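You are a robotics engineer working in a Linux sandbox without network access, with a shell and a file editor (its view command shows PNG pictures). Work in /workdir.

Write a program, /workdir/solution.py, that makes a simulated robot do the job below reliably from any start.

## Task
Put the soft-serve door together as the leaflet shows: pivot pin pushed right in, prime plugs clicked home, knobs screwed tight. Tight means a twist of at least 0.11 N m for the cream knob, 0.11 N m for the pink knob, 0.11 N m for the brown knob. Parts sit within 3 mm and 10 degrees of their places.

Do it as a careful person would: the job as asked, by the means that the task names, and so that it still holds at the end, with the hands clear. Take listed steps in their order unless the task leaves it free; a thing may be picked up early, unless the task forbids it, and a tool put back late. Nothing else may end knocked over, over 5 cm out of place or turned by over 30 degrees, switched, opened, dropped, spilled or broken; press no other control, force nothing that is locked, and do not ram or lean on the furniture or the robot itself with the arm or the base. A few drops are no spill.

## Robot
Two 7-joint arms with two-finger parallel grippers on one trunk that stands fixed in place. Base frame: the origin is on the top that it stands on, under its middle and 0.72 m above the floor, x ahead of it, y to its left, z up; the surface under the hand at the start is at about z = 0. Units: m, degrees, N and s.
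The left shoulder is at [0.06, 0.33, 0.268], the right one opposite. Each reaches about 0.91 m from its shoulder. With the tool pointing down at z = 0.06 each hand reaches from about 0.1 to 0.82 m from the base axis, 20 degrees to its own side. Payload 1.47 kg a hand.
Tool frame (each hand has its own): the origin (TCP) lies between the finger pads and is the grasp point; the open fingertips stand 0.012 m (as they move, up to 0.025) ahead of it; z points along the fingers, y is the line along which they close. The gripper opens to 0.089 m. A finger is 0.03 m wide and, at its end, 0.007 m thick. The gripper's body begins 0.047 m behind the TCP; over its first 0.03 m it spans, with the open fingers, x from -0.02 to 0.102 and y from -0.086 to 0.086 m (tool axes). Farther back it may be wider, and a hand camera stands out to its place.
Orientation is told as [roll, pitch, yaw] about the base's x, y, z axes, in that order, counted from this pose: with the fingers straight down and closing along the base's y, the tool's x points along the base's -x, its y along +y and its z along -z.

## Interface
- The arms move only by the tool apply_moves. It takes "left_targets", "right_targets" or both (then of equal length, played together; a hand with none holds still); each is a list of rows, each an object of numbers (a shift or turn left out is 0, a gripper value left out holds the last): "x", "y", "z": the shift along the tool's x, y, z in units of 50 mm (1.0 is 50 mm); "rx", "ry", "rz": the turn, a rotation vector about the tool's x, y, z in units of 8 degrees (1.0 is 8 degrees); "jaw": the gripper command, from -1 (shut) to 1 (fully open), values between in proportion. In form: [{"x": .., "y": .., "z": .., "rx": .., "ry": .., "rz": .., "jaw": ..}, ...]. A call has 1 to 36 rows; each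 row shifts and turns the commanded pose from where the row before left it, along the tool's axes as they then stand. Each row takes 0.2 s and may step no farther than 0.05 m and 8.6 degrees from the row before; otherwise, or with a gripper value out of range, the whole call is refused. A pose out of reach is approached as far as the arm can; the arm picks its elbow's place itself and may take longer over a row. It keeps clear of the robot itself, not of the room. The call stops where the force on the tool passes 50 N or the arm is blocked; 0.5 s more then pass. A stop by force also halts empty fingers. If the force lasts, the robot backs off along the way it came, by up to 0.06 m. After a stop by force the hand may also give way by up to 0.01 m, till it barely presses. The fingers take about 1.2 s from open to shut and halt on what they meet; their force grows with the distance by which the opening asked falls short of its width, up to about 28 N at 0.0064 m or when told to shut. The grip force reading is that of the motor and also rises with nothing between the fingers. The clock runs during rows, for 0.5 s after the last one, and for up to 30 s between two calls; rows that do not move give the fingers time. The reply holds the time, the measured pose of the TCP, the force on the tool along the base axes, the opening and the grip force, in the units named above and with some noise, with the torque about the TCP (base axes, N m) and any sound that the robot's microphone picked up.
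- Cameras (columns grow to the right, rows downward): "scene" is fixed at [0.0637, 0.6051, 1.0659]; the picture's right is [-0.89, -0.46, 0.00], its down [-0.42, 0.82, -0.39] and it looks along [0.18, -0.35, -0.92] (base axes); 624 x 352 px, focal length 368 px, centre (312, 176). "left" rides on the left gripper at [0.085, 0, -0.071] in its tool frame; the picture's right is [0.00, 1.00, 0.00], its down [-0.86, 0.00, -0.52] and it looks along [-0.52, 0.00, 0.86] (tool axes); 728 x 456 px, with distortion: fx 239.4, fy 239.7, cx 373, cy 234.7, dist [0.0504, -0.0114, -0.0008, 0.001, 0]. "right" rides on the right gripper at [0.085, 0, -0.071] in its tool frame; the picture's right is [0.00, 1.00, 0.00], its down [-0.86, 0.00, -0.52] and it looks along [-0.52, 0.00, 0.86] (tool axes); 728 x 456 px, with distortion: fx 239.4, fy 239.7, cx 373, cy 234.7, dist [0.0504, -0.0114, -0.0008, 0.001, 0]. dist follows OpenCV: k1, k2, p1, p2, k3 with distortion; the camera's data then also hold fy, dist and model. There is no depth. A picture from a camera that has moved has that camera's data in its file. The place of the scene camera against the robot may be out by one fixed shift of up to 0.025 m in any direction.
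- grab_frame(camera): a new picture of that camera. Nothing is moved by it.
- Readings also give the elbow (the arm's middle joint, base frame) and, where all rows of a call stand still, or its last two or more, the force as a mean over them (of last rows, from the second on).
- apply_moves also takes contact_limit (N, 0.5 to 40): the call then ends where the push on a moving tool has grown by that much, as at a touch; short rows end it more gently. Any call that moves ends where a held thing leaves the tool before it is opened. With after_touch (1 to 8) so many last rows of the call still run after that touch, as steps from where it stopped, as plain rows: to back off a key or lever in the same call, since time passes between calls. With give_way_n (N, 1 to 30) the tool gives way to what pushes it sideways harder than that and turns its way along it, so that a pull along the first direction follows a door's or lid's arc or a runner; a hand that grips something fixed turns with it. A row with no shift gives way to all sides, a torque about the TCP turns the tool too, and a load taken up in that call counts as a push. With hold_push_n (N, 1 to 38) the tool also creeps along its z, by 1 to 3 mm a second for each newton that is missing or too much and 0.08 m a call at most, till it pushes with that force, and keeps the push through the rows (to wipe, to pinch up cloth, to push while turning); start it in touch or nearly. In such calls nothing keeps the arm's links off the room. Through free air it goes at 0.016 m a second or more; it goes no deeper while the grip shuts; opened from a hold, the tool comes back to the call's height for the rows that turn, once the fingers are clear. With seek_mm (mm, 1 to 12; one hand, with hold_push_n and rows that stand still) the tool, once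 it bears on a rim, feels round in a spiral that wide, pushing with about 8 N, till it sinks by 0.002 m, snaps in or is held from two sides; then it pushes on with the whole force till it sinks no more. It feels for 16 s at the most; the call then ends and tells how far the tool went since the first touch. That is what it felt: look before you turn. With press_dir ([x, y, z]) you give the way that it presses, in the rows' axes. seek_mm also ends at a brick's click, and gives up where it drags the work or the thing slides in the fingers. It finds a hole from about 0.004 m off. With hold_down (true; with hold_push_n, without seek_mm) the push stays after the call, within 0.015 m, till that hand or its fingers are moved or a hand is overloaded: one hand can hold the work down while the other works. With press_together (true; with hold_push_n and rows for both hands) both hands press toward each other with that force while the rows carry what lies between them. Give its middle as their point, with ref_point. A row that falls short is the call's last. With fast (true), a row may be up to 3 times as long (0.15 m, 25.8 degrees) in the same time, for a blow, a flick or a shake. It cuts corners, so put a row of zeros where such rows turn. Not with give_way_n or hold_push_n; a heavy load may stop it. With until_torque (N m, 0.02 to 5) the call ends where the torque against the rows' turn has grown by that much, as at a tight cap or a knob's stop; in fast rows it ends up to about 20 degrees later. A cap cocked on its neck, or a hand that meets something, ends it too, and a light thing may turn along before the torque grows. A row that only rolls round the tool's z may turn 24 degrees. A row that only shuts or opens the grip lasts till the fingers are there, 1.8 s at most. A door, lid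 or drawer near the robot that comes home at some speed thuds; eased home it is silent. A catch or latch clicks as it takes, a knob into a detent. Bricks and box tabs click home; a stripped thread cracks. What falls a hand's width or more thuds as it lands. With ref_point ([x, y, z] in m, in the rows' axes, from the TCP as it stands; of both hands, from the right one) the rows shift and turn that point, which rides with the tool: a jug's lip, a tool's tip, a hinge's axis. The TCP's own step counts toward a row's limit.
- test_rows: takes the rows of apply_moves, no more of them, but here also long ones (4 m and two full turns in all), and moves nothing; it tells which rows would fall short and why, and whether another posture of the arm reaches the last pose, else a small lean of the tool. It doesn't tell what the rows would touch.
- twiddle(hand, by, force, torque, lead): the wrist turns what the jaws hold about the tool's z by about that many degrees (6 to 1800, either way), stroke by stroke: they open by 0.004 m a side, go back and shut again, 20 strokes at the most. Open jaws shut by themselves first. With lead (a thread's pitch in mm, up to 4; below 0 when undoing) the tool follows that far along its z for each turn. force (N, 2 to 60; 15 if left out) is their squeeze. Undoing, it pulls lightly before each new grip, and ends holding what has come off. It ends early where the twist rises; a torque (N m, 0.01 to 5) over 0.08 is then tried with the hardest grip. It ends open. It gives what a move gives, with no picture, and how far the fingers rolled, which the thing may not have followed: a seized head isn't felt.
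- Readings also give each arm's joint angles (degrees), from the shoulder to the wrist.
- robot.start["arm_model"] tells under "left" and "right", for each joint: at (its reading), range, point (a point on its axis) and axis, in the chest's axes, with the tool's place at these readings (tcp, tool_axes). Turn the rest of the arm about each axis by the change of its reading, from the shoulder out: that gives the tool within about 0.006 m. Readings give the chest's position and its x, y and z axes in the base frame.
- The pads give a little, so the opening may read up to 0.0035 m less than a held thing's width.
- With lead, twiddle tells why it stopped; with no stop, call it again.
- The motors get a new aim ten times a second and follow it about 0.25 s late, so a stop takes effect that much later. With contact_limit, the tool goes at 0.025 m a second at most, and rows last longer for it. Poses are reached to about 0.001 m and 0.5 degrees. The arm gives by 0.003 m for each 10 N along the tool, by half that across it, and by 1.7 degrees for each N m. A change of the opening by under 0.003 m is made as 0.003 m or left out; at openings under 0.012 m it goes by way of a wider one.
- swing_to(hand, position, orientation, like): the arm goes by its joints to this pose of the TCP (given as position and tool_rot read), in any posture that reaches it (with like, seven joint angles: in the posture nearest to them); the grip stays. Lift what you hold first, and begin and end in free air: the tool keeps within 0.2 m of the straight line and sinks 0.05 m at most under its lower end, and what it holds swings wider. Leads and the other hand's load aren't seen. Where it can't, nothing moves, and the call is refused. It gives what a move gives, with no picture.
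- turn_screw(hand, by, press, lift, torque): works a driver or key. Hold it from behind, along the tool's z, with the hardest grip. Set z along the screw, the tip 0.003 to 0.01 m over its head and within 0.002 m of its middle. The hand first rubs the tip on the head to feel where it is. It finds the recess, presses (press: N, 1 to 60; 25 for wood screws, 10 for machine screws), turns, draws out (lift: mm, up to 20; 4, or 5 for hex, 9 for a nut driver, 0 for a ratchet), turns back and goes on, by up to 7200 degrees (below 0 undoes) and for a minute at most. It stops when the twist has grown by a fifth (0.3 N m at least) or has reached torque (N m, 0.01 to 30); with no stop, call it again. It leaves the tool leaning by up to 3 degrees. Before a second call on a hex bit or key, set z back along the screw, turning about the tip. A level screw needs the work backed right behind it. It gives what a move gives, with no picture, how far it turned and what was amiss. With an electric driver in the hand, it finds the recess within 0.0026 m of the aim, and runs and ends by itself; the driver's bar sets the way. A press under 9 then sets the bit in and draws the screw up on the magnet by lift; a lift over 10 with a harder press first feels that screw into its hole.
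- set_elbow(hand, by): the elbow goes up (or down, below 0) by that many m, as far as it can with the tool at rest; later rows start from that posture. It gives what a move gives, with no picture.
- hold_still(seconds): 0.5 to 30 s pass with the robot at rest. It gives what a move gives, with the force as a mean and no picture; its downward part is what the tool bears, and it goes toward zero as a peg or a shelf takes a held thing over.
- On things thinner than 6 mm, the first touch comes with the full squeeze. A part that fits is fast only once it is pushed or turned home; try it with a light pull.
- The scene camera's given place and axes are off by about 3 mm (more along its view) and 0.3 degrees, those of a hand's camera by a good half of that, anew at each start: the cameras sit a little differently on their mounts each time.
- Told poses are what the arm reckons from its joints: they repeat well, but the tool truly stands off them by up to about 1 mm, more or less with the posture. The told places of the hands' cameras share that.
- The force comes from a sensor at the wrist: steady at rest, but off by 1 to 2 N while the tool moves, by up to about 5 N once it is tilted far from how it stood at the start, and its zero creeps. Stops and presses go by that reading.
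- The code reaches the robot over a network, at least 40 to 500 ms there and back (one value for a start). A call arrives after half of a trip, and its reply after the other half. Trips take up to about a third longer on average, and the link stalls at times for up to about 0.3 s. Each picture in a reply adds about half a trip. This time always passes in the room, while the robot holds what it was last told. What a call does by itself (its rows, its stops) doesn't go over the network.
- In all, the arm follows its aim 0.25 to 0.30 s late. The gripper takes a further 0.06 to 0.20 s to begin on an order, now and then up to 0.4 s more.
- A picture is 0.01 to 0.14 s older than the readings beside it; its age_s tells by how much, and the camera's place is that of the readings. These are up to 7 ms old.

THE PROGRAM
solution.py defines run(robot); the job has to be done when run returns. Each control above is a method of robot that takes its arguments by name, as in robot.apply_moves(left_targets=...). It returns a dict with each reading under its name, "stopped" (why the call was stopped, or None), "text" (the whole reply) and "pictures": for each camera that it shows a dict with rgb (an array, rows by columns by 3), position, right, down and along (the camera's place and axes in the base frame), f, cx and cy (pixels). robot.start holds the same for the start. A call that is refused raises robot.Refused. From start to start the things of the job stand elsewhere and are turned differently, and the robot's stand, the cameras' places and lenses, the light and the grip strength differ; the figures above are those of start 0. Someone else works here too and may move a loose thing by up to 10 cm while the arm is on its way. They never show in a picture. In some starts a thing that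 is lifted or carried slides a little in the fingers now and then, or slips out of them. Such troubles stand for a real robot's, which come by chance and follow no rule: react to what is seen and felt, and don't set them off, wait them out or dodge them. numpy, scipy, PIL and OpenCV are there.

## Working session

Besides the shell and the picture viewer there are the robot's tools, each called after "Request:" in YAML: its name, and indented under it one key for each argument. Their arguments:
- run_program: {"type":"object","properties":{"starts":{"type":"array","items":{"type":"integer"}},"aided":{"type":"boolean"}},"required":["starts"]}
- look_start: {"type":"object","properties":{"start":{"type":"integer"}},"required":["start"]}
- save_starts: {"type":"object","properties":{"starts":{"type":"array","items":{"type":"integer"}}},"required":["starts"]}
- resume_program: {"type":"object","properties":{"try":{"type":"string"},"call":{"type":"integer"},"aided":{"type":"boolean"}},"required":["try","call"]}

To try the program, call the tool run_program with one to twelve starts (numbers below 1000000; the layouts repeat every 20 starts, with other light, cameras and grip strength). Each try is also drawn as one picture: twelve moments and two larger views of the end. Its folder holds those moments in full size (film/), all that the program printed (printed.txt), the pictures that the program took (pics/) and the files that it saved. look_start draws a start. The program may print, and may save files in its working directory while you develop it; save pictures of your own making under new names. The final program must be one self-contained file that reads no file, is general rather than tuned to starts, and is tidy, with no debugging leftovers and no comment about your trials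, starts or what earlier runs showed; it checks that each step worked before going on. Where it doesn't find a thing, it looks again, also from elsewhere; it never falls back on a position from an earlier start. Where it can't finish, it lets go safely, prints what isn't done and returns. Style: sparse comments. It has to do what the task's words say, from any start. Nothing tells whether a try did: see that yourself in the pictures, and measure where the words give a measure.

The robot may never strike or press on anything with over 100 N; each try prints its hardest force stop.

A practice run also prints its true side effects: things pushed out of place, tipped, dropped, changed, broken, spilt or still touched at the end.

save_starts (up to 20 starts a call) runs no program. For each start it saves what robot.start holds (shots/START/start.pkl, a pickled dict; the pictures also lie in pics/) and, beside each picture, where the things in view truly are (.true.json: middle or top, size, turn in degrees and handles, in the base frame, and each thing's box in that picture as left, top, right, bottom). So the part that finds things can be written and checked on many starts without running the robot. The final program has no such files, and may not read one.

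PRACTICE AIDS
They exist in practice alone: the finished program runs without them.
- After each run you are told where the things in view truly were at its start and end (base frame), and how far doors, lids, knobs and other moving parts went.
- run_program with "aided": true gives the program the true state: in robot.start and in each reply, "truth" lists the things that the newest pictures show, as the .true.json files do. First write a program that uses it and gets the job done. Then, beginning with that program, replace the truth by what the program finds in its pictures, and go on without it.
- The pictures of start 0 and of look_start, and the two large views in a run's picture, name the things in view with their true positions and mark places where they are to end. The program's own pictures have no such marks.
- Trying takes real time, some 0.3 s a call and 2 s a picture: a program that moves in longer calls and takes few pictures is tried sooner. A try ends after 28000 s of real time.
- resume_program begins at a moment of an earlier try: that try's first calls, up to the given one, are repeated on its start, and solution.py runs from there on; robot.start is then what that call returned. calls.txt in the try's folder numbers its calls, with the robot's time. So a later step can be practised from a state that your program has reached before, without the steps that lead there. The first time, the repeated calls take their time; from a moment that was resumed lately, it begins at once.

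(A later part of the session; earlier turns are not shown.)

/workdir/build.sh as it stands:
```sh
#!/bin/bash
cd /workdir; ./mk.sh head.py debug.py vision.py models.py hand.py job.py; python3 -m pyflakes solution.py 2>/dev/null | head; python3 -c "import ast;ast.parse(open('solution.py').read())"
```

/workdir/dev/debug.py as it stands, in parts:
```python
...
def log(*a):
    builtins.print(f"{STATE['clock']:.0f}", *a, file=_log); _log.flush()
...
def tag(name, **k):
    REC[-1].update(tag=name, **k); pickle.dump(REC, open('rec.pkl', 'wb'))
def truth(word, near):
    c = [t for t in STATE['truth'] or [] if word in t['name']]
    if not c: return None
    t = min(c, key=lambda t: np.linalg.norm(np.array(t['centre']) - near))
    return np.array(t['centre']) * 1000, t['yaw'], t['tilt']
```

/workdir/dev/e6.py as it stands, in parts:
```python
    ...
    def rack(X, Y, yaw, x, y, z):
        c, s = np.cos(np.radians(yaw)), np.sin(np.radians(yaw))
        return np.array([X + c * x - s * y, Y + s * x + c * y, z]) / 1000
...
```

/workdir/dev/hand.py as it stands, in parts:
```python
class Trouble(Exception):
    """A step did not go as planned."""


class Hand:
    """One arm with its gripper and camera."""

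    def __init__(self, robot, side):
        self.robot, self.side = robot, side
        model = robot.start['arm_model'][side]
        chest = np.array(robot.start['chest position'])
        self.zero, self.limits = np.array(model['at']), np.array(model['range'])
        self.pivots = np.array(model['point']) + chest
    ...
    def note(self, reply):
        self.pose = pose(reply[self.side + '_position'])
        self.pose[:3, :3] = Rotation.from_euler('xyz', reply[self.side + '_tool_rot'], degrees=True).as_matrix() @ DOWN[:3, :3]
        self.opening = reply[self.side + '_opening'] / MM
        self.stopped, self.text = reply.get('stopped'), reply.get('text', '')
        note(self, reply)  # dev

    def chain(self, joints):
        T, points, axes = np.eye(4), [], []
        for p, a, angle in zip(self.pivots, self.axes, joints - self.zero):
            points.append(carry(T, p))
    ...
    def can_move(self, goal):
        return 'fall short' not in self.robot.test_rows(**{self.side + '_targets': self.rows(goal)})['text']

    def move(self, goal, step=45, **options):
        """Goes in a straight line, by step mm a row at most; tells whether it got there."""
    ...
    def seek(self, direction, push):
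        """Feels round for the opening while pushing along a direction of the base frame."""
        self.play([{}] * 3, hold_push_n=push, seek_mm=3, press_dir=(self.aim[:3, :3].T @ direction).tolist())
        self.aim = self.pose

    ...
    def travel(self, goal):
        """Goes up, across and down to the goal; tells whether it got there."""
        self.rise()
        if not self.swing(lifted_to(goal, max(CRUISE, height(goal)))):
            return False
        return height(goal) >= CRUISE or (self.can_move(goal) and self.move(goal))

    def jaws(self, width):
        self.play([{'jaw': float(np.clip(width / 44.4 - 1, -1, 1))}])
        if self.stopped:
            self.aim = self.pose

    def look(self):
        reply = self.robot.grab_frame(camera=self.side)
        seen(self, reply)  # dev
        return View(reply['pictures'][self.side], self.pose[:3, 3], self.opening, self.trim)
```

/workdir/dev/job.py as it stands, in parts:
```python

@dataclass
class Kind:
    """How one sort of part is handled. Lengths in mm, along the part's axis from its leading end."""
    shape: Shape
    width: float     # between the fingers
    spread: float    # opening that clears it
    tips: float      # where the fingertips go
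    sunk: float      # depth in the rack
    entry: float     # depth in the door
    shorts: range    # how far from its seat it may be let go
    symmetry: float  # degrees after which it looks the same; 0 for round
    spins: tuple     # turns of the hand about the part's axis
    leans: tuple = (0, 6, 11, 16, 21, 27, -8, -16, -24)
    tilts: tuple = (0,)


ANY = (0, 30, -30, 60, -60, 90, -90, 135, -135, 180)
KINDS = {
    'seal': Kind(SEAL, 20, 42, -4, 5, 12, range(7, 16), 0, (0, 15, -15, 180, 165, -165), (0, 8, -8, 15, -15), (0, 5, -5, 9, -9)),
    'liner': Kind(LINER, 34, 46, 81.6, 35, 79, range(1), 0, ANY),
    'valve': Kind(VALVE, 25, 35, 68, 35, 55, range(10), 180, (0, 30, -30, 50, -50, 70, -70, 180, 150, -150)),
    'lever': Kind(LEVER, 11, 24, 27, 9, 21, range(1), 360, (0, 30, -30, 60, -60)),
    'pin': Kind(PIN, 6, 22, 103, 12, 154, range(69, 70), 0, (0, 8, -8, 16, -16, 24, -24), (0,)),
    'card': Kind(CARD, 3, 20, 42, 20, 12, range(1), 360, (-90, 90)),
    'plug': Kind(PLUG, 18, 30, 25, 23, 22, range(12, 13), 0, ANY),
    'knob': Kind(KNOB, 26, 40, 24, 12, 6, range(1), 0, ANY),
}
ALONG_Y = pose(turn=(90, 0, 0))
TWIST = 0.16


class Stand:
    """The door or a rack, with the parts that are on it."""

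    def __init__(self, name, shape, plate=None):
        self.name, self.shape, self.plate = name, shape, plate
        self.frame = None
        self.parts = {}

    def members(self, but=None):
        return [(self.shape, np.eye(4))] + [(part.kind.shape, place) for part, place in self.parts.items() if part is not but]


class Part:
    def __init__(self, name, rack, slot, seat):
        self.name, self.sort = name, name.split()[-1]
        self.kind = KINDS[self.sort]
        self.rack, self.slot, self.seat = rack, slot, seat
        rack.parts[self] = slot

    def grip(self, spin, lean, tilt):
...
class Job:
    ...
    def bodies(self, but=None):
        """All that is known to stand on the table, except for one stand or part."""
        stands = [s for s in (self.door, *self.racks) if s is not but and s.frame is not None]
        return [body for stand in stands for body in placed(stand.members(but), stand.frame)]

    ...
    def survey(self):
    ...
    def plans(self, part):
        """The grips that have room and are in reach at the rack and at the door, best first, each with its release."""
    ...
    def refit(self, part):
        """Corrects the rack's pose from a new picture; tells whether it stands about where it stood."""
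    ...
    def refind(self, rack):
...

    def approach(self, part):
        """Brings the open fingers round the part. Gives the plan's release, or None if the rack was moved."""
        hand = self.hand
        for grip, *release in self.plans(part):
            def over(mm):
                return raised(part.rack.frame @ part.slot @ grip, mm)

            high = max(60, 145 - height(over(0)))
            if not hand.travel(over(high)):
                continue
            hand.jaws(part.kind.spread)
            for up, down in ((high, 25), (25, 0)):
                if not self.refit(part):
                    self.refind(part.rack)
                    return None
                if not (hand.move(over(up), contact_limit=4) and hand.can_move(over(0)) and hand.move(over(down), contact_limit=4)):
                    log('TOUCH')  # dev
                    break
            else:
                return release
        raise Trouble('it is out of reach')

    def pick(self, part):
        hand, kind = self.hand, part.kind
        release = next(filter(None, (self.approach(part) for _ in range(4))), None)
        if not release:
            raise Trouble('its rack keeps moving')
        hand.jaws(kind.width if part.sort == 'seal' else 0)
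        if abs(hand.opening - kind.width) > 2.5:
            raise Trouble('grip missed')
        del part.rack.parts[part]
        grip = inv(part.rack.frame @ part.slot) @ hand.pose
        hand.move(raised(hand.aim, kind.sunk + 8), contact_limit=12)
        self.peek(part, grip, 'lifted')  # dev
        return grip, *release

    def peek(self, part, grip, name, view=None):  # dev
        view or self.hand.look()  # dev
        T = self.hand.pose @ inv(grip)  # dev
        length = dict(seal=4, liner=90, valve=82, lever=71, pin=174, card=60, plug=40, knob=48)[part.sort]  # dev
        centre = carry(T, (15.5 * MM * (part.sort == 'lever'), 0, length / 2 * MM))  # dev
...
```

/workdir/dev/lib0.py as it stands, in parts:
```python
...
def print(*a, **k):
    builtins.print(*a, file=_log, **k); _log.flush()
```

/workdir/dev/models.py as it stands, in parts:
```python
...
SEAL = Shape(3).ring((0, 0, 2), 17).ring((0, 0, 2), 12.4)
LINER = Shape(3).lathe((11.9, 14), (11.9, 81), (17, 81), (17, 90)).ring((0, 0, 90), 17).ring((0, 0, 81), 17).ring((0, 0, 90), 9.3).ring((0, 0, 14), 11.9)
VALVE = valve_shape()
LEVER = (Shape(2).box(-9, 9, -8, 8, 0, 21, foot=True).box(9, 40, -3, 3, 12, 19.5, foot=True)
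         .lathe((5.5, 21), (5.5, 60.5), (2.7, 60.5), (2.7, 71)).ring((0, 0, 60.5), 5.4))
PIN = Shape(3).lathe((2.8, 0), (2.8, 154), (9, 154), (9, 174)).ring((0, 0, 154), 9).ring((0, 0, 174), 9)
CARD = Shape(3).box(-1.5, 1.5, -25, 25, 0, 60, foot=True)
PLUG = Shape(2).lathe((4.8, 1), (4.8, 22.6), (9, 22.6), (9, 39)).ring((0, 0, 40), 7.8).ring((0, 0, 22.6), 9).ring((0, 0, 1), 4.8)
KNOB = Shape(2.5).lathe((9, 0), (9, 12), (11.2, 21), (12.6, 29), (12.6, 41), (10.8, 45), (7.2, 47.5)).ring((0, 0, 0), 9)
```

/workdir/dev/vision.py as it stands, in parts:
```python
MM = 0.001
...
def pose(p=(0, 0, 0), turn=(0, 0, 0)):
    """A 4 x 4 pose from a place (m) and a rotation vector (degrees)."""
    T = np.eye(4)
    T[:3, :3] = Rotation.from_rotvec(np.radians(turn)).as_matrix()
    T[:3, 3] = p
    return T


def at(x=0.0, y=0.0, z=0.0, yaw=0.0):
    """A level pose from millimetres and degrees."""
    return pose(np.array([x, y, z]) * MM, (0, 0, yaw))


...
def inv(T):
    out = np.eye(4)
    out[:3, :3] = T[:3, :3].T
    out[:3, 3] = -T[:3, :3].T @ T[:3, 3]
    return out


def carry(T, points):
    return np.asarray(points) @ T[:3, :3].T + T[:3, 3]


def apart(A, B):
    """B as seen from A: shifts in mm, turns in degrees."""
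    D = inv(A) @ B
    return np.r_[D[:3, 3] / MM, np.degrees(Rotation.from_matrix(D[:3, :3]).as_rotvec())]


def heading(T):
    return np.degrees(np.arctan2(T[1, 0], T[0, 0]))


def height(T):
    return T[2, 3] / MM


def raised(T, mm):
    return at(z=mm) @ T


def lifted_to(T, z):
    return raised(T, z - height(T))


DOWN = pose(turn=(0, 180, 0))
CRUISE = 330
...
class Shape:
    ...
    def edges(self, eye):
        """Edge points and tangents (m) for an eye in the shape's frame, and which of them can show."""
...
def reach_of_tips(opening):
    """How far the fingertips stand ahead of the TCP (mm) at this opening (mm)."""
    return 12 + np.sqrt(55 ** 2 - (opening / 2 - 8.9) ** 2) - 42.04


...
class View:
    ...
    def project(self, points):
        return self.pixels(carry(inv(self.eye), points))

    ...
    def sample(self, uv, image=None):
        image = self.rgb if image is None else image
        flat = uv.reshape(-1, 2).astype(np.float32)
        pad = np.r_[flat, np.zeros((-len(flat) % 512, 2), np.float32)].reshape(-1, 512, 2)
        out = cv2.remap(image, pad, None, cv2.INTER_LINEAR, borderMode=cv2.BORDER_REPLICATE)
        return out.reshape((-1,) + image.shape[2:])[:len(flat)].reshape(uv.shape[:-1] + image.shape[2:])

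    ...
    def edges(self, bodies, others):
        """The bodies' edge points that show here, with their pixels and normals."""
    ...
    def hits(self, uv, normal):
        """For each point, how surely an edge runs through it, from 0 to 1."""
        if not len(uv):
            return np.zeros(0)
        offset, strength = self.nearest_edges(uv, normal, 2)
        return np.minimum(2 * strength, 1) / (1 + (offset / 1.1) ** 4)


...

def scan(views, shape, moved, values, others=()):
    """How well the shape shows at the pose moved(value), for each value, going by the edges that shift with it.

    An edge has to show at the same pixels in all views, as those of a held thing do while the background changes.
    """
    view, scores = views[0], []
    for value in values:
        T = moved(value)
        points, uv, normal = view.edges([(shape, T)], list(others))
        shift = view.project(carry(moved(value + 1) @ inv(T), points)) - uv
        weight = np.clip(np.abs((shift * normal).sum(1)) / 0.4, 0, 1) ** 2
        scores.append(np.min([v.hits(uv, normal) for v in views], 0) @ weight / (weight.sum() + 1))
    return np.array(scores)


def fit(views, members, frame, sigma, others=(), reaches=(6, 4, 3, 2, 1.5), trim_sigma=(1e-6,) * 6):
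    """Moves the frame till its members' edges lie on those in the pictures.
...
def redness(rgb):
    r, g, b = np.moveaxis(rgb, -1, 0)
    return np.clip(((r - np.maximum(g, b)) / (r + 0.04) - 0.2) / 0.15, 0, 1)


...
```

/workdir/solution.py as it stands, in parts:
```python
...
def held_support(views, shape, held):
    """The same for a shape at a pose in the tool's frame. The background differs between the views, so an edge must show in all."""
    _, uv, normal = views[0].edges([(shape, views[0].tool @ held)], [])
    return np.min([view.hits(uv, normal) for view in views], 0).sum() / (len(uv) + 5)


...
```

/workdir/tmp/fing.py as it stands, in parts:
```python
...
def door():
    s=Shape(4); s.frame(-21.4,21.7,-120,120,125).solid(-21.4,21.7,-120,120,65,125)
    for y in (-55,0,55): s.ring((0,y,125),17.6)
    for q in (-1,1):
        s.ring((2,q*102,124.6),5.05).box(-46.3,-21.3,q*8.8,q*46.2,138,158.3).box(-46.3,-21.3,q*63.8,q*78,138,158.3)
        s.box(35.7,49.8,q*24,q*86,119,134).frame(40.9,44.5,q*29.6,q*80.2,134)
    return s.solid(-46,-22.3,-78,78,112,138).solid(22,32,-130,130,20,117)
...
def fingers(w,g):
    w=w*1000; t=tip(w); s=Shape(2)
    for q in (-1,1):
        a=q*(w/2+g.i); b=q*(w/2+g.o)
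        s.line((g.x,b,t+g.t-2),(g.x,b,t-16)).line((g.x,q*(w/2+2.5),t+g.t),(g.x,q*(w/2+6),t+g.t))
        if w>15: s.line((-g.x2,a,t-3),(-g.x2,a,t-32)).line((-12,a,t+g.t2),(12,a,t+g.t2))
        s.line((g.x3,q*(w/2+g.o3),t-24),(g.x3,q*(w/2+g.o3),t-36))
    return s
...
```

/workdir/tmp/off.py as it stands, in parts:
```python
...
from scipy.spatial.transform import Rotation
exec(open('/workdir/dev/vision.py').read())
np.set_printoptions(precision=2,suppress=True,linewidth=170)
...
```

```bash
cd /workdir && cp dev/job.py dev/job_v1.py && python3 - <<'E'
def sub(path, a, b, n=1):
    s=open(path).read(); assert a in s, (path,a); open(path,'w').write(s.replace(a,b,n))
sub('dev/hand.py','''    """A step did not go as planned."""
''','''    """A step did not go as planned."""


class Lost(Trouble):
    """A part is not where it should be."""
''')
sub('dev/hand.py','''        note(self, reply)  # dev
''','''        note(self, reply)  # dev
        if self.stopped and 'left the tool' in self.stopped:
            self.aim = self.pose
            raise Lost('it slipped out of the fingers')
''')
s=open('dev/job.py').read()
i=s.index('@dataclass'); j=s.index('class Stand')
s=s[:i]+'''@dataclass
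class Kind:
    """How one sort of part is handled. Lengths in mm, along the part's axis from its leading end."""
    shape: Shape
    length: float
    width: float     # between the fingers
    spread: float    # opening that clears it
    tips: float      # where the fingertips go
    sunk: float      # depth in the rack
    entry: float     # depth in the door
    shorts: range    # how far from its seat it may be let go on purpose
    slack: float     # how much earlier it may stop and still be well inside
    push: float      # N
    symmetry: float  # degrees after which it looks the same; 0 for round
    spins: tuple     # turns of the hand about the part's axis
    leans: tuple = (0, 6, 11, 16, 21, 27, -8, -16, -24)
    tilts: tuple = (0,)


ANY = (0, 30, -30, 60, -60, 90, -90, 135, -135, 180)
KINDS = {
    'seal': Kind(SEAL, 4, 20, 42, -4, 5, 12, range(7, 16), 3, 5, 0, (0, 15, -15, 180, 165, -165), (0, 8, -8, 15, -15), (0, 5, -5, 9, -9)),
    'liner': Kind(LINER, 90, 34, 46, 81.6, 35, 79, range(1), 36, 9, 0, ANY),
    'valve': Kind(VALVE, 82, 25, 35, 68, 35, 55, range(10), 25, 6, 180, (0, 30, -30, 50, -50, 70, -70, 180, 150, -150)),
    'lever': Kind(LEVER, 71, 11, 24, 27, 9, 21, range(1), 1.5, 4, 360, (0, 30, -30, 60, -60)),
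    'pin': Kind(PIN, 174, 6, 22, 103, 12, 154, range(69, 70), 10, 5, 0, (0, 8, -8, 16, -16, 24, -24), (0,)),
    'card': Kind(CARD, 60, 3, 20, 42, 20, 12, range(1), 8, 4, 360, (-90, 90)),
    'plug': Kind(PLUG, 40, 18, 30, 25, 23, 22, range(12, 13), 4, 12, 0, ANY),
    'knob': Kind(KNOB, 48, 26, 40, 24, 12, 6, range(1), 2, 4, 0, ANY),
}
ALONG_Y = pose(turn=(90, 0, 0))
TWIST = 0.16
THREAD = 6


'''+s[j:]
s=s.replace('''        self.rack, self.slot, self.seat = rack, slot, seat
        rack.parts[self] = slot
''','''        self.rack, self.slot, self.seat = rack, slot, seat
        rack.parts[self] = slot
''')
i=s.index('    def approach(self')
s=s[:i]+'''    def approach(self, part):
        """Brings the open fingers round the part. Gives the plan's release, or None if the rack was moved."""
        hand, touches = self.hand, 0
        for grip, *release in self.plans(part):
            def over(mm):
                return raised(part.rack.frame @ part.slot @ grip, mm)

            high = max(60, 145 - height(over(0)))
            if not hand.travel(over(high)):
                continue
            hand.jaws(part.kind.spread)
            for up, down in ((high, 25), (25, 0)):
                if not self.refit(part):
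                    self.refind(part.rack)
                    return None
                if not (hand.move(over(up), contact_limit=4) and hand.can_move(over(0)) and hand.move(over(down), contact_limit=4)):
                    log('TOUCH')  # dev
                    touches += bool(hand.stopped)
                    break
            else:
                return release
            if touches > 3:
                raise Trouble('something is in the way')
        raise Trouble('it is out of reach')

    def pick(self, part):
        hand, kind = self.hand, part.kind
        release = next(filter(None, (self.approach(part) for _ in range(4))), None)
        if not release:
            raise Trouble('its rack keeps moving')
        del part.rack.parts[part]
        hand.jaws(kind.width if part.sort == 'seal' else 0)
        if abs(hand.opening - kind.width) > 2.5:
            hand.jaws(kind.spread)
            raise Lost('the grip missed it')
        grip = inv(part.rack.frame @ part.slot) @ hand.pose
        hand.move(raised(hand.aim, kind.sunk + 8), contact_limit=12)
        return grip, *release

    def peek(self, part, grip, name, view=None):  # dev
        view or self.hand.look()  # dev
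        T = self.hand.pose @ inv(grip)  # dev
        centre = carry(T, (15.5 * MM * (part.sort == 'lever'), 0, part.kind.length / 2 * MM))  # dev
        t = truth(part.sort, centre)  # dev
        if t and np.linalg.norm(t[0] - centre / MM) < 45:  # dev
            log('HELD', name, (self.hand.pose[:3, :3].T @ (t[0] - centre / MM)), round((t[1] + 90 - heading(T) + 180) % 360 - 180), t[2])  # dev
        tag(name, part=part.name, grip=grip, door=self.door.frame)  # dev

    def ring_offset(self, view, T):
        """Where the middle of the red ring near T lies in T's plane (mm)."""
        grid = np.mgrid[-27:27.1:0.5, -24:24.1:0.5, 2:3].reshape(3, -1).T
        red = redness(view.sample(view.project(carry(T, grid * MM))))
        log('RED', round(red.sum() / 4), red @ grid[:, :2] / (red.sum() + 1e-9))  # dev
        if red.sum() / 4 < 150:
            raise Lost('it is not to be seen')
        return red @ grid[:, :2] / red.sum()

    def regrip(self, part, grip, views):
        """The grip as the pictures show it, as a part may slide in the fingers."""
        shape, tool = part.kind.shape, views[0].tool
        if abs(self.hand.opening - part.kind.width) > 2.5:
            raise Lost('it is not in the fingers')
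        T = tool @ inv(grip)
        if part.sort == 'seal':
            square = at(yaw=heading(grip))
            return inv(T @ square @ at(self.ring_offset(views[0], T @ square)[0]) @ inv(square)) @ tool
        if part.sort == 'card':
            return grip
        down = tool[:3, :3] @ (-tool[2, :3] * (1, 0, 1)) * MM
        pinch = tool @ at(z=17)
        slides = [(lambda mm: pose(down * mm) @ T, np.arange(-2, 25, 0.5)),
                  (lambda angle: pinch @ pose(turn=angle * Y) @ inv(pinch) @ T, np.arange(-14, 14.1, 0.5))]
        if part.kind.symmetry:
            slides.append((lambda angle: T @ at(yaw=angle), np.arange(-24, 24.1, 0.5)))
        for _ in range(3):
            options = [(held_support(views, shape, T) + 0.03, T)]
            for moved, values in slides:
                scores = scan(views, shape, moved, values)
                if scores.max() > scores[np.abs(values) <= 2].max() + 0.08:
                    options.append((held_support(views, shape, moved(values[scores.argmax()])), moved(values[scores.argmax()])))
            best = max(options, key=lambda option: option[0])[1]
            if best is T:
                break
            log('SLIDE', apart(T, best), np.round([o[0] for o in options], 2).tolist())  # dev
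            T = best
        return inv(T) @ tool

    def insert(self, part, grip, stand, place, short):
        """Carries the part to a place on a stand, sets it in and lets go. Gives the last grip."""
        hand, kind, frame = self.hand, part.kind, stand.frame
        clear = 10 + (kind.entry if stand is self.door else kind.sunk)
        axis = (frame @ place)[:3, 2] if stand is self.door else Z

        def out(mm):
            return pose(axis * mm * MM) @ frame @ place @ grip

        def left():
            return (hand.pose - out(short))[:3, 3] @ axis / MM

        for attempt in range(4):
            outward = out(clear)[:2, 3] - hand.base
            aside = lifted_to(at(*30 * outward / np.linalg.norm(outward)) @ out(clear), CRUISE)
            if not (hand.move(aside) if attempt else hand.travel(aside)):
                raise Trouble(f'the {stand.name} is out of reach')
            views = [hand.look()]
            tag('cruise', part=part.name)  # dev
            hand.move(raised(out(clear), 30))
            views.insert(0, hand.look())
            self.peek(part, grip, 'high', views[0])  # dev
            grip = self.regrip(part, grip, views)
            hand.move(out(clear), contact_limit=4)
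            view = hand.look()
            others = self.bodies() + [(kind.shape, view.tool @ inv(grip))]
            frame = fit([view], [(stand.shape, np.eye(4))], stand.frame, (0.7, 0.7, 0.2, 0.02, 0.02, 0.2), others, (3, 2, 1.5))[0]
            hand.move(out(clear - 4), contact_limit=4)
            hand.move(out(short or -3), 2, contact_limit=kind.push)
            before = np.inf
            log('LEFT', round(left(), 1))  # dev
            while kind.slack < left() < before - 1 and (attempt or part.sort not in ('seal', 'pin')):
                before = left()
                hand.seek(-axis, kind.push)
                log('SEEK', round(left(), 1))  # dev
            if left() <= kind.slack:
                if part.sort == 'card':
                    hand.move(raised(hand.aim, 0.7))
                hand.jaws(kind.spread - 2)
                stand.parts[part] = place
                return grip
            self.peek(part, grip, 'stuck')  # dev
            hand.move(out(clear), contact_limit=15)
            hand.move(raised(hand.aim, 30))
        raise Stuck(grip)

    def above(self, part, mm):
        """The tool upright over the part in the door, this far above its top."""
        x, y, z = carry(self.door.parts[part], (0, 0, part.kind.length * MM)) / MM
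        return self.door.frame @ at(x, y, z + mm, 180) @ DOWN

    def push_pin(self, part, grip):
        hand = self.hand
        home = self.door.frame @ self.door.parts[part] @ at(z=part.kind.length + 15.5 - part.kind.tips) @ part.grip(0, 0, 0)
        behind = home @ at(part.kind.shorts[0] + part.kind.slack + 11)
        hand.move(hand.aim @ at(z=-38))
        hand.move(behind @ at(z=-38))
        hand.jaws(0)
        hand.move(behind, contact_limit=4)
        for force in (12, 20):
            hand.move(home @ at(-14), 3, contact_limit=force)
            log('PUSHED', apart(home, hand.pose))  # dev
            if apart(home, hand.pose)[0] < 2:
                break
        hand.move(hand.aim @ at(10))

    def press(self, part, rise, force):
        """Presses a part that stands this much too high down with the shut fingers; tells whether it clicked."""
        hand, touch = self.hand, reach_of_tips(0)
        hand.move(self.above(part, touch + rise + 20))
        hand.jaws(0)
        hand.move(self.above(part, touch + rise + 4), contact_limit=4)
        hand.move(self.above(part, touch - 0.7 * force), 1.5, contact_limit=force)
        log('PRESSED', apart(self.above(part, touch), hand.pose)[:3], 'snap' in hand.text)  # dev
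        clicked = 'snap' in hand.text
        hand.move(self.above(part, touch + rise + 10))
        return clicked

    def turn_valve(self, part, yaw):
        hand, T = self.hand, self.door.frame @ self.door.parts[part]
        grip = self.door.frame @ inv(self.door.frame) @ inv(T) @ self.above(part, 0) @ at(z=-12)
        hand.jaws(part.kind.spread)
        hand.move(T @ at(z=30, yaw=yaw) @ grip)
        if hand.move(T @ at(yaw=yaw) @ grip, contact_limit=4):
            hand.jaws(0)
            hand.move(T @ grip)
            hand.jaws(part.kind.spread)

    def tighten(self, part):
        """Screws a knob down in short strokes that keep the camera clear of the arm."""
        hand, turned = self.hand, 0
        self.door.parts[part] = raised(self.door.parts[part], -THREAD)
        level = self.above(part, part.kind.tips + reach_of_tips(part.kind.width) - part.kind.length)
        outward = level[:2, 3] - hand.base
        start = level @ at(yaw=heading(level) - 180 - np.degrees(np.arctan2(outward[1], outward[0])) - 65)
        while turned < 360 * (THREAD + 4):
            hand.move(raised(start, max(0, THREAD - turned / 360)), contact_limit=10)
            reply = self.robot.twiddle(hand=hand.side, by=130, lead=1.0, torque=TWIST)
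            hand.note(reply)
            hand.aim = hand.pose
            if hand.opening < part.kind.width + 4:
                hand.jaws(part.kind.spread - 2)
            if 'rose to the torque' in (reply['stopped'] or ''):
                log('TIGHT', turned)  # dev
                return
            turned += 130
        raise Trouble('it does not come tight')

    def standing(self, part, view, T):
        """How far out along its axis (mm) the part stands from the pose T."""
        values = np.arange(-3, 20 if part.sort == 'lever' else 45, 0.5)
        scores = scan([view], part.kind.shape, lambda mm: T @ at(z=mm), values, self.bodies(part))
        log('STANDS', values[scores.argmax()], round(scores.max(), 2), round(scores[values < 3].max(), 2), truth(part.sort, (T @ at(z=30))[:3, 3]))  # dev
        if scores.max() < 0.42:
            raise Lost('it is not to be seen')
        return values[scores.argmax()] * (scores.max() > scores[values < 3].max() + 0.05)

    def valve_yaw(self, part, view, T):
        values, others = np.arange(-40, 40.1, 1), self.bodies(part)
        yaw = values[scan([view], VALVE, lambda angle: T @ at(yaw=angle), values, others).argmax()]
        return apart(T, fit([view], [(VALVE, np.eye(4))], T @ at(yaw=yaw), (0.7, 0.7, 0.5, 0.05, 0.05, 3), others, (3, 2, 1.5))[0])[5]

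    def settle(self, part):
        """Looks at the part in the door and brings it right home."""
        hand = self.hand
        for _ in range(4):
            hand.move(lifted_to(hand.aim, max(height(hand.aim), height(self.above(part, 50)))))
            hand.move(self.above(part, 75))
            view, T = hand.look(), self.door.frame @ self.door.parts[part]
            tag('done', part=part.name, door=self.door.frame, seat=self.door.parts[part])  # dev
            if part.sort == 'seal':
                if np.linalg.norm(self.ring_offset(view, T)) > 5:
                    raise Lost('it lies beside its seat')
                return
            rise = self.standing(part, view, T)
            if rise > 2.9 and part.sort in ('lever', 'knob', 'pin'):
                raise Trouble('it is not right in')
            if rise > 2.9:
                self.press(part, rise, 40 if part.sort == 'plug' else 12)
                continue
            yaw = self.valve_yaw(part, view, T) if part.sort == 'valve' else 0
            log('YAW', round(yaw, 1)) if yaw else 0  # dev
            if abs(yaw) < 2.2:
                return
            self.turn_valve(part, yaw)
        raise Trouble('it does not go home')

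    def recover(self, part):
        """Looks for a lost part, first in its rack."""
        hand = self.hand
        for stand in (self.door, *self.racks):
            stand.parts.pop(part, None)
        grip = next(self.plans(part))[0]
        T = part.rack.frame @ part.slot
        if hand.travel(raised(T @ grip, 60)):
            hand.jaws(part.kind.spread)
            view = hand.look()
            tag('recover', part=part.name)  # dev
            if abs(self.ring_offset(view, T)[0] if part.sort == 'seal' else self.standing(part, view, T)) < 3:
                part.rack.parts[part] = part.slot
                return
        raise Trouble('it was not found again')

    def fit_part(self, part):
        for _ in range(4):
            try:
                grip, seat, short = self.pick(part)
                grip = self.insert(part, grip, self.door, seat, short)
                if part.sort == 'pin':
                    self.push_pin(part, grip)
                elif part.sort == 'plug':
                    self.press(part, 16, 40)
                elif part.sort == 'knob':
                    self.tighten(part)
                return self.settle(part)
            except Stuck as stuck:
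                log('NOTE stuck')  # dev
                self.insert(part, stuck.args[0], part.rack, part.slot, 0)
            except Lost as lost:
                log('NOTE', lost)  # dev
                self.recover(part)
        raise Trouble('all attempts failed')


def run(robot):
    job = Job(robot)
    job.survey()
    for part in job.todo:
        log('PART', part.name)
        try:
            job.fit_part(part)
        except (Trouble, robot.Refused) as trouble:
            log('TROUBLE', part.name, trouble)
            print('TROUBLE', part.name, trouble)
            job.hand.look(); tag('trouble', part=part.name)
            job.hand.travel(job.door.frame @ at(60, 0, 360, 180) @ DOWN)
            job.hand.look(); tag('trouble', part=part.name)
            return
'''
s=s.replace("grip = self.door.frame @ inv(self.door.frame) @ inv(T) @ self.above(part, 0) @ at(z=-12)","grip = inv(T) @ self.above(part, 12)")
open('dev/job.py','w').write(s)
sub('dev/hand.py','''class Hand:''','''class Stuck(Trouble):
    """The part in the fingers does not go in."""


class Hand:''')
sub('dev/vision.py','def scan(','''def held_support(views, shape, T):
    """The share of a held shape's edges that show in all views."""
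    _, uv, normal = views[0].edges([(shape, T)], [])
    return np.min([view.hits(uv, normal) for view in views], 0).sum() / (len(uv) + 5)


def scan(''')
E
cat > sm.sh <<'E'
#!/bin/bash
# one line per part: sm.sh 021_start8
grep -E '^[0-9]+ (PART|GRIP|HELD|SLIDE|LEFT|SEEK|STANDS|YAW|RED|TOUCH|REFUSED|PUSHED|PRESSED|TIGHT|TROUBLE|NOTE)' /workdir/runs/$1/log.txt | sed -E 's/array//g; s/np.float64//g; s/[][(),]//g; s/ +/ /g; s/\. / /g; s/-0 /0 /g; s/^[0-9]+ //; s/HELD high/H/; s/GRIP 0 0 0 [0-9.]+ 0 [0-9.]+ *//; s/^LEFT/L/; s/^STANDS/S/; s/ None//; s/\.0 / /g' | awk '/^PART/{printf "\n%s %s:",substr($2,1,1),$3; next} {printf "%s|",$0}' | cut -c1-${W:-300}; echo
E
./build.sh; python3 - <<'E'
import numpy as np
exec(open('/workdir/tmp/on.py').read())
ALONG_Y=pose(turn=(90,0,0))
print((at(-32.3,74,147.7)@ALONG_Y)[:3,2])
E
```

```text
[ 0. -1.  0.]
```

```bash
cd /workdir && python3 - <<'E'
def sub(a, b, path='dev/job.py'):
    s=open(path).read(); assert a in s, (path,a); open(path,'w').write(s.replace(a,b))
sub("at(z=part.kind.length + 15.5 - part.kind.tips) @ part.grip(0, 0, 0)","at(z=part.kind.length + 15.5 - part.kind.tips) @ grip")
sub("""        clear = 10 + (kind.entry if stand is self.door else kind.sunk)
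        axis = (frame @ place)[:3, 2] if stand is self.door else Z
""","""        axis, clear, slack = ((frame @ place)[:3, 2], kind.entry + 10, kind.slack) if stand is self.door else (Z, kind.sunk + 10, 4)
""")
sub("while kind.slack < left()","while slack < left()")
sub("if left() <= kind.slack:","if left() <= slack:")
sub("heading(level) - 180 - np","heading(level) - np")
sub("""        hand, T = self.hand, self.door.frame @ self.door.parts[part]
        grip = inv(T) @ self.above(part, 12)
        hand.jaws(part.kind.spread)
        hand.move(T @ at(z=30, yaw=yaw) @ grip)
        if hand.move(T @ at(yaw=yaw) @ grip, contact_limit=4):
            hand.jaws(0)
            hand.move(T @ grip)
            hand.jaws(part.kind.spread)
""","""        hand, half = self.hand, at(yaw=np.clip(yaw, -20, 20) / 2)
        hand.jaws(part.kind.spread)
        hand.move(self.above(part, 35) @ inv(half))
        if hand.move(self.above(part, 14) @ inv(half), contact_limit=4):
            hand.jaws(0)
            hand.move(self.above(part, 14) @ half)
            hand.jaws(part.kind.spread)
""")
sub("""            hand.move(lifted_to(hand.aim, max(height(hand.aim), height(self.above(part, 50)))))
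""","""            hand.move(lifted_to(hand.aim, height(self.above(part, 75))))
""")
E
./build.sh
```

```text
(no output)
```

Request:
run_program:
  starts: [1,19,3,11]
  aided: true

```text
start 1: the program ran to its end; ended at 683 s after 487 calls; force stops 0; side effects: none; picture: runs/026_start1/film.png
truly, at the start (base frame, m): spout seal middle [0.327, 0.556, 0.021], turned -109.0 degrees; spout liner middle [0.108, 0.602, 0.052], turned -76.0 degrees; draw valve middle [0.054, 0.589, 0.048], turned -76.0 degrees; draw lever middle [0.201, 0.01, 0.042], turned -77.0 degrees; spout seal middle [0.309, 0.504, 0.021], turned -109.0 degrees; spout liner middle [0.121, 0.549, 0.052], turned -76.0 degrees; draw valve middle [0.067, 0.536, 0.048], turned -76.0 degrees; draw lever middle [0.213, -0.044, 0.042], turned -77.0 degrees; spout seal middle [0.291, 0.452, 0.021], turned -109.0 degrees; spout liner middle [0.134, 0.495, 0.052], turned -76.0 degrees; draw valve middle [0.08, 0.482, 0.048], turned -76.0 degrees; draw lever middle [0.225, -0.098, 0.042], turned -77.0 degrees; pivot pin middle [0.321, -0.023, 0.032], turned 26.0 degrees; vanilla card middle [0.153, -0.099, 0.045], turned -77.0 degrees; chocolate card middle [0.136, -0.02, 0.045], turned -77.0 degrees; cream knob middle [0.266, -0.032, 0.039], turned -77.0 degrees
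truly, at the end (base frame, m): spout seal middle [0.235, 0.304, 0.124], turned -90.0 degrees; spout liner middle [0.236, 0.305, 0.091], turned -90.0 degrees; draw valve middle [0.236, 0.305, 0.122], turned -90.0 degrees; draw lever middle [0.218, 0.304, 0.173], turned -90.0 degrees; spout seal middle [0.235, 0.25, 0.124], turned -90.0 degrees; spout liner middle [0.235, 0.25, 0.091], turned -90.0 degrees; draw valve middle [0.236, 0.25, 0.122], turned -90.0 degrees; draw lever middle [0.219, 0.251, 0.173], turned -90.0 degrees; spout seal middle [0.235, 0.195, 0.124], turned -102.0 degrees; spout liner middle [0.236, 0.195, 0.091], turned -90.0 degrees; draw valve middle [0.236, 0.195, 0.122], turned -89.0 degrees; draw lever middle [0.218, 0.195, 0.173], turned -90.0 degrees; pivot pin middle [0.203, 0.237, 0.147], turned 0.0 degrees; vanilla card middle [0.28, 0.305, 0.152], turned -90.0 degrees; chocolate card middle [0.281, 0.194, 0.152], turned -90.0 degrees; cream knob middle [0.266, -0.032, 0.039], turned -77.0 degrees
TROUBLE chocolate card it does not go home

start 19: the program ran to its end; ended at 132 s after 109 calls; force stops 0; side effects: none; picture: runs/026_start19/film.png
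truly, at the start (base frame, m): spout seal middle [0.432, 0.09, 0.021], turned -101.0 degrees; spout liner middle [0.232, 0.055, 0.052], turned -96.0 degrees; draw valve middle [0.178, 0.061, 0.048], turned -96.0 degrees; draw lever middle [0.107, -0.527, 0.042], turned -70.0 degrees; spout seal middle [0.421, 0.036, 0.021], turned -101.0 degrees; spout liner middle [0.226, 0.0, 0.052], turned -96.0 degrees; draw valve middle [0.172, 0.006, 0.048], turned -96.0 degrees; draw lever middle [0.126, -0.579, 0.042], turned -70.0 degrees; spout seal middle [0.411, -0.018, 0.021], turned -101.0 degrees; spout liner middle [0.22, -0.055, 0.052], turned -96.0 degrees; draw valve middle [0.166, -0.049, 0.048], turned -96.0 degrees; draw lever middle [0.144, -0.63, 0.042], turned -70.0 degrees; pivot pin middle [0.23, -0.544, 0.032], turned 34.0 degrees; vanilla card middle [0.073, -0.64, 0.045], turned -70.0 degrees; chocolate card middle [0.046, -0.565, 0.045], turned -70.0 degrees; cream knob middle [0.177, -0.56, 0.039], turned -70.0 degrees
truly, at the end (base frame, m): spout seal middle [0.236, -0.194, 0.124], turned -90.0 degrees; spout liner middle [0.232, 0.055, 0.052], turned -96.0 degrees; draw valve middle [0.178, 0.061, 0.048], turned -96.0 degrees; draw lever middle [0.107, -0.527, 0.042], turned -70.0 degrees; spout seal middle [0.235, -0.251, 0.124], turned -92.0 degrees; spout liner middle [0.226, 0.0, 0.052], turned -96.0 degrees; draw valve middle [0.172, 0.006, 0.048], turned -96.0 degrees; draw lever middle [0.126, -0.579, 0.042], turned -70.0 degrees; spout seal middle [0.233, -0.302, 0.125], turned -85.0 degrees; spout liner middle [0.22, -0.055, 0.052], turned -96.0 degrees; draw valve middle [0.166, -0.049, 0.048], turned -96.0 degrees; draw lever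 middle [0.144, -0.63, 0.042], turned -70.0 degrees; pivot pin middle [0.23, -0.544, 0.032], turned 34.0 degrees; vanilla card middle [0.073, -0.64, 0.045], turned -70.0 degrees; chocolate card middle [0.046, -0.565, 0.045], turned -70.0 degrees; cream knob middle [0.177, -0.56, 0.039], turned -70.0 degrees
TROUBLE right seal it is not to be seen

start 3: the program ran to its end; ended at 1722 s after 714 calls; force stops 0; side effects: none; picture: runs/026_start3/film.png
truly, at the start (base frame, m): spout seal middle [0.344, 0.632, 0.021], turned -114.0 degrees; spout liner middle [0.194, 0.575, 0.052], turned -108.0 degrees; draw valve middle [0.142, 0.592, 0.048], turned -108.0 degrees; draw lever middle [0.167, -0.015, 0.042], turned -75.0 degrees; spout seal middle [0.321, 0.582, 0.021], turned -114.0 degrees; spout liner middle [0.177, 0.523, 0.052], turned -108.0 degrees; draw valve middle [0.125, 0.54, 0.048], turned -108.0 degrees; draw lever middle [0.181, -0.068, 0.042], turned -75.0 degrees; spout seal middle [0.298, 0.532, 0.021], turned -114.0 degrees; spout liner middle [0.16, 0.471, 0.052], turned -108.0 degrees; draw valve middle [0.108, 0.488, 0.048], turned -108.0 degrees; draw lever middle [0.196, -0.121, 0.042], turned -75.0 degrees; pivot pin middle [0.288, -0.042, 0.032], turned 29.0 degrees; cream knob middle [0.234, -0.054, 0.039], turned -75.0 degrees; pink knob middle [0.249, -0.107, 0.039], turned -75.0 degrees; brown knob middle [0.219, -0.001, 0.039], turned -75.0 degrees
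truly, at the end (base frame, m): spout seal middle [0.236, 0.305, 0.124], turned -91.0 degrees; spout liner middle [0.236, 0.305, 0.091], turned -91.0 degrees; draw valve middle [0.236, 0.304, 0.122], turned -91.0 degrees; draw lever middle [0.218, 0.305, 0.173], turned -90.0 degrees; spout seal middle [0.236, 0.249, 0.124], turned -91.0 degrees; spout liner middle [0.236, 0.25, 0.091], turned -92.0 degrees; draw valve middle [0.236, 0.249, 0.122], turned -92.0 degrees; draw lever middle [0.218, 0.249, 0.173], turned -92.0 degrees; spout seal middle [0.236, 0.194, 0.124], turned -93.0 degrees; spout liner middle [0.236, 0.195, 0.091], turned -122.0 degrees; draw valve middle [0.236, 0.194, 0.122], turned -92.0 degrees; draw lever middle [0.219, 0.195, 0.173], turned -90.0 degrees; pivot pin middle [0.203, 0.236, 0.147], turned 167.0 degrees; vanilla card middle [0.278, 0.305, 0.152], turned -90.0 degrees; chocolate card middle [0.278, 0.195, 0.152], turned -90.0 degrees; cream knob middle [0.203, 0.305, 0.221], turned -90.0 degrees

start 11: the program ran to its end; ended at 86 s after 54 calls; force stops 0; side effects: none; picture: runs/026_start11/film.png
truly, at the start (base frame, m): spout seal middle [0.334, 0.102, 0.021], turned -94.0 degrees; spout liner middle [0.239, 0.134, 0.052], turned -93.0 degrees; draw valve middle [0.184, 0.136, 0.048], turned -93.0 degrees; draw lever middle [0.154, -0.511, 0.042], turned -90.0 degrees; spout seal middle [0.33, 0.047, 0.021], turned -94.0 degrees; spout liner middle [0.237, 0.079, 0.052], turned -93.0 degrees; draw valve middle [0.182, 0.081, 0.048], turned -93.0 degrees; draw lever middle [0.154, -0.566, 0.042], turned -90.0 degrees; spout seal middle [0.327, -0.008, 0.021], turned -94.0 degrees; spout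 liner middle [0.234, 0.024, 0.052], turned -93.0 degrees; draw valve middle [0.179, 0.026, 0.048], turned -93.0 degrees; draw lever middle [0.155, -0.621, 0.042], turned -90.0 degrees; pivot pin middle [0.264, -0.569, 0.032], turned 14.0 degrees; vanilla card middle [0.084, -0.606, 0.045], turned -90.0 degrees; chocolate card middle [0.084, -0.526, 0.045], turned -90.0 degrees; cream knob middle [0.209, -0.566, 0.039], turned -90.0 degrees
truly, at the end (base frame, m): spout seal middle [0.231, -0.197, 0.126], turned -79.0 degrees; spout liner middle [0.239, 0.134, 0.052], turned -93.0 degrees; draw valve middle [0.184, 0.136, 0.048], turned -93.0 degrees; draw lever middle [0.154, -0.511, 0.042], turned -90.0 degrees; spout seal middle [0.33, 0.047, 0.021], turned -94.0 degrees; spout liner middle [0.237, 0.079, 0.052], turned -93.0 degrees; draw valve middle [0.182, 0.081, 0.048], turned -93.0 degrees; draw lever middle [0.154, -0.566, 0.042], turned -90.0 degrees; spout seal middle [0.327, -0.008, 0.021], turned -94.0 degrees; spout liner middle [0.234, 0.024, 0.052], turned -93.0 degrees; draw valve middle [0.179, 0.026, 0.048], turned -93.0 degrees; draw lever middle [0.155, -0.621, 0.042], turned -90.0 degrees; pivot pin middle [0.264, -0.569, 0.032], turned 14.0 degrees; vanilla card middle [0.084, -0.606, 0.045], turned -90.0 degrees; chocolate card middle [0.084, -0.526, 0.045], turned -90.0 degrees; cream knob middle [0.209, -0.566, 0.039], turned -90.0 degrees
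TROUBLE left seal it is not to be seen
```

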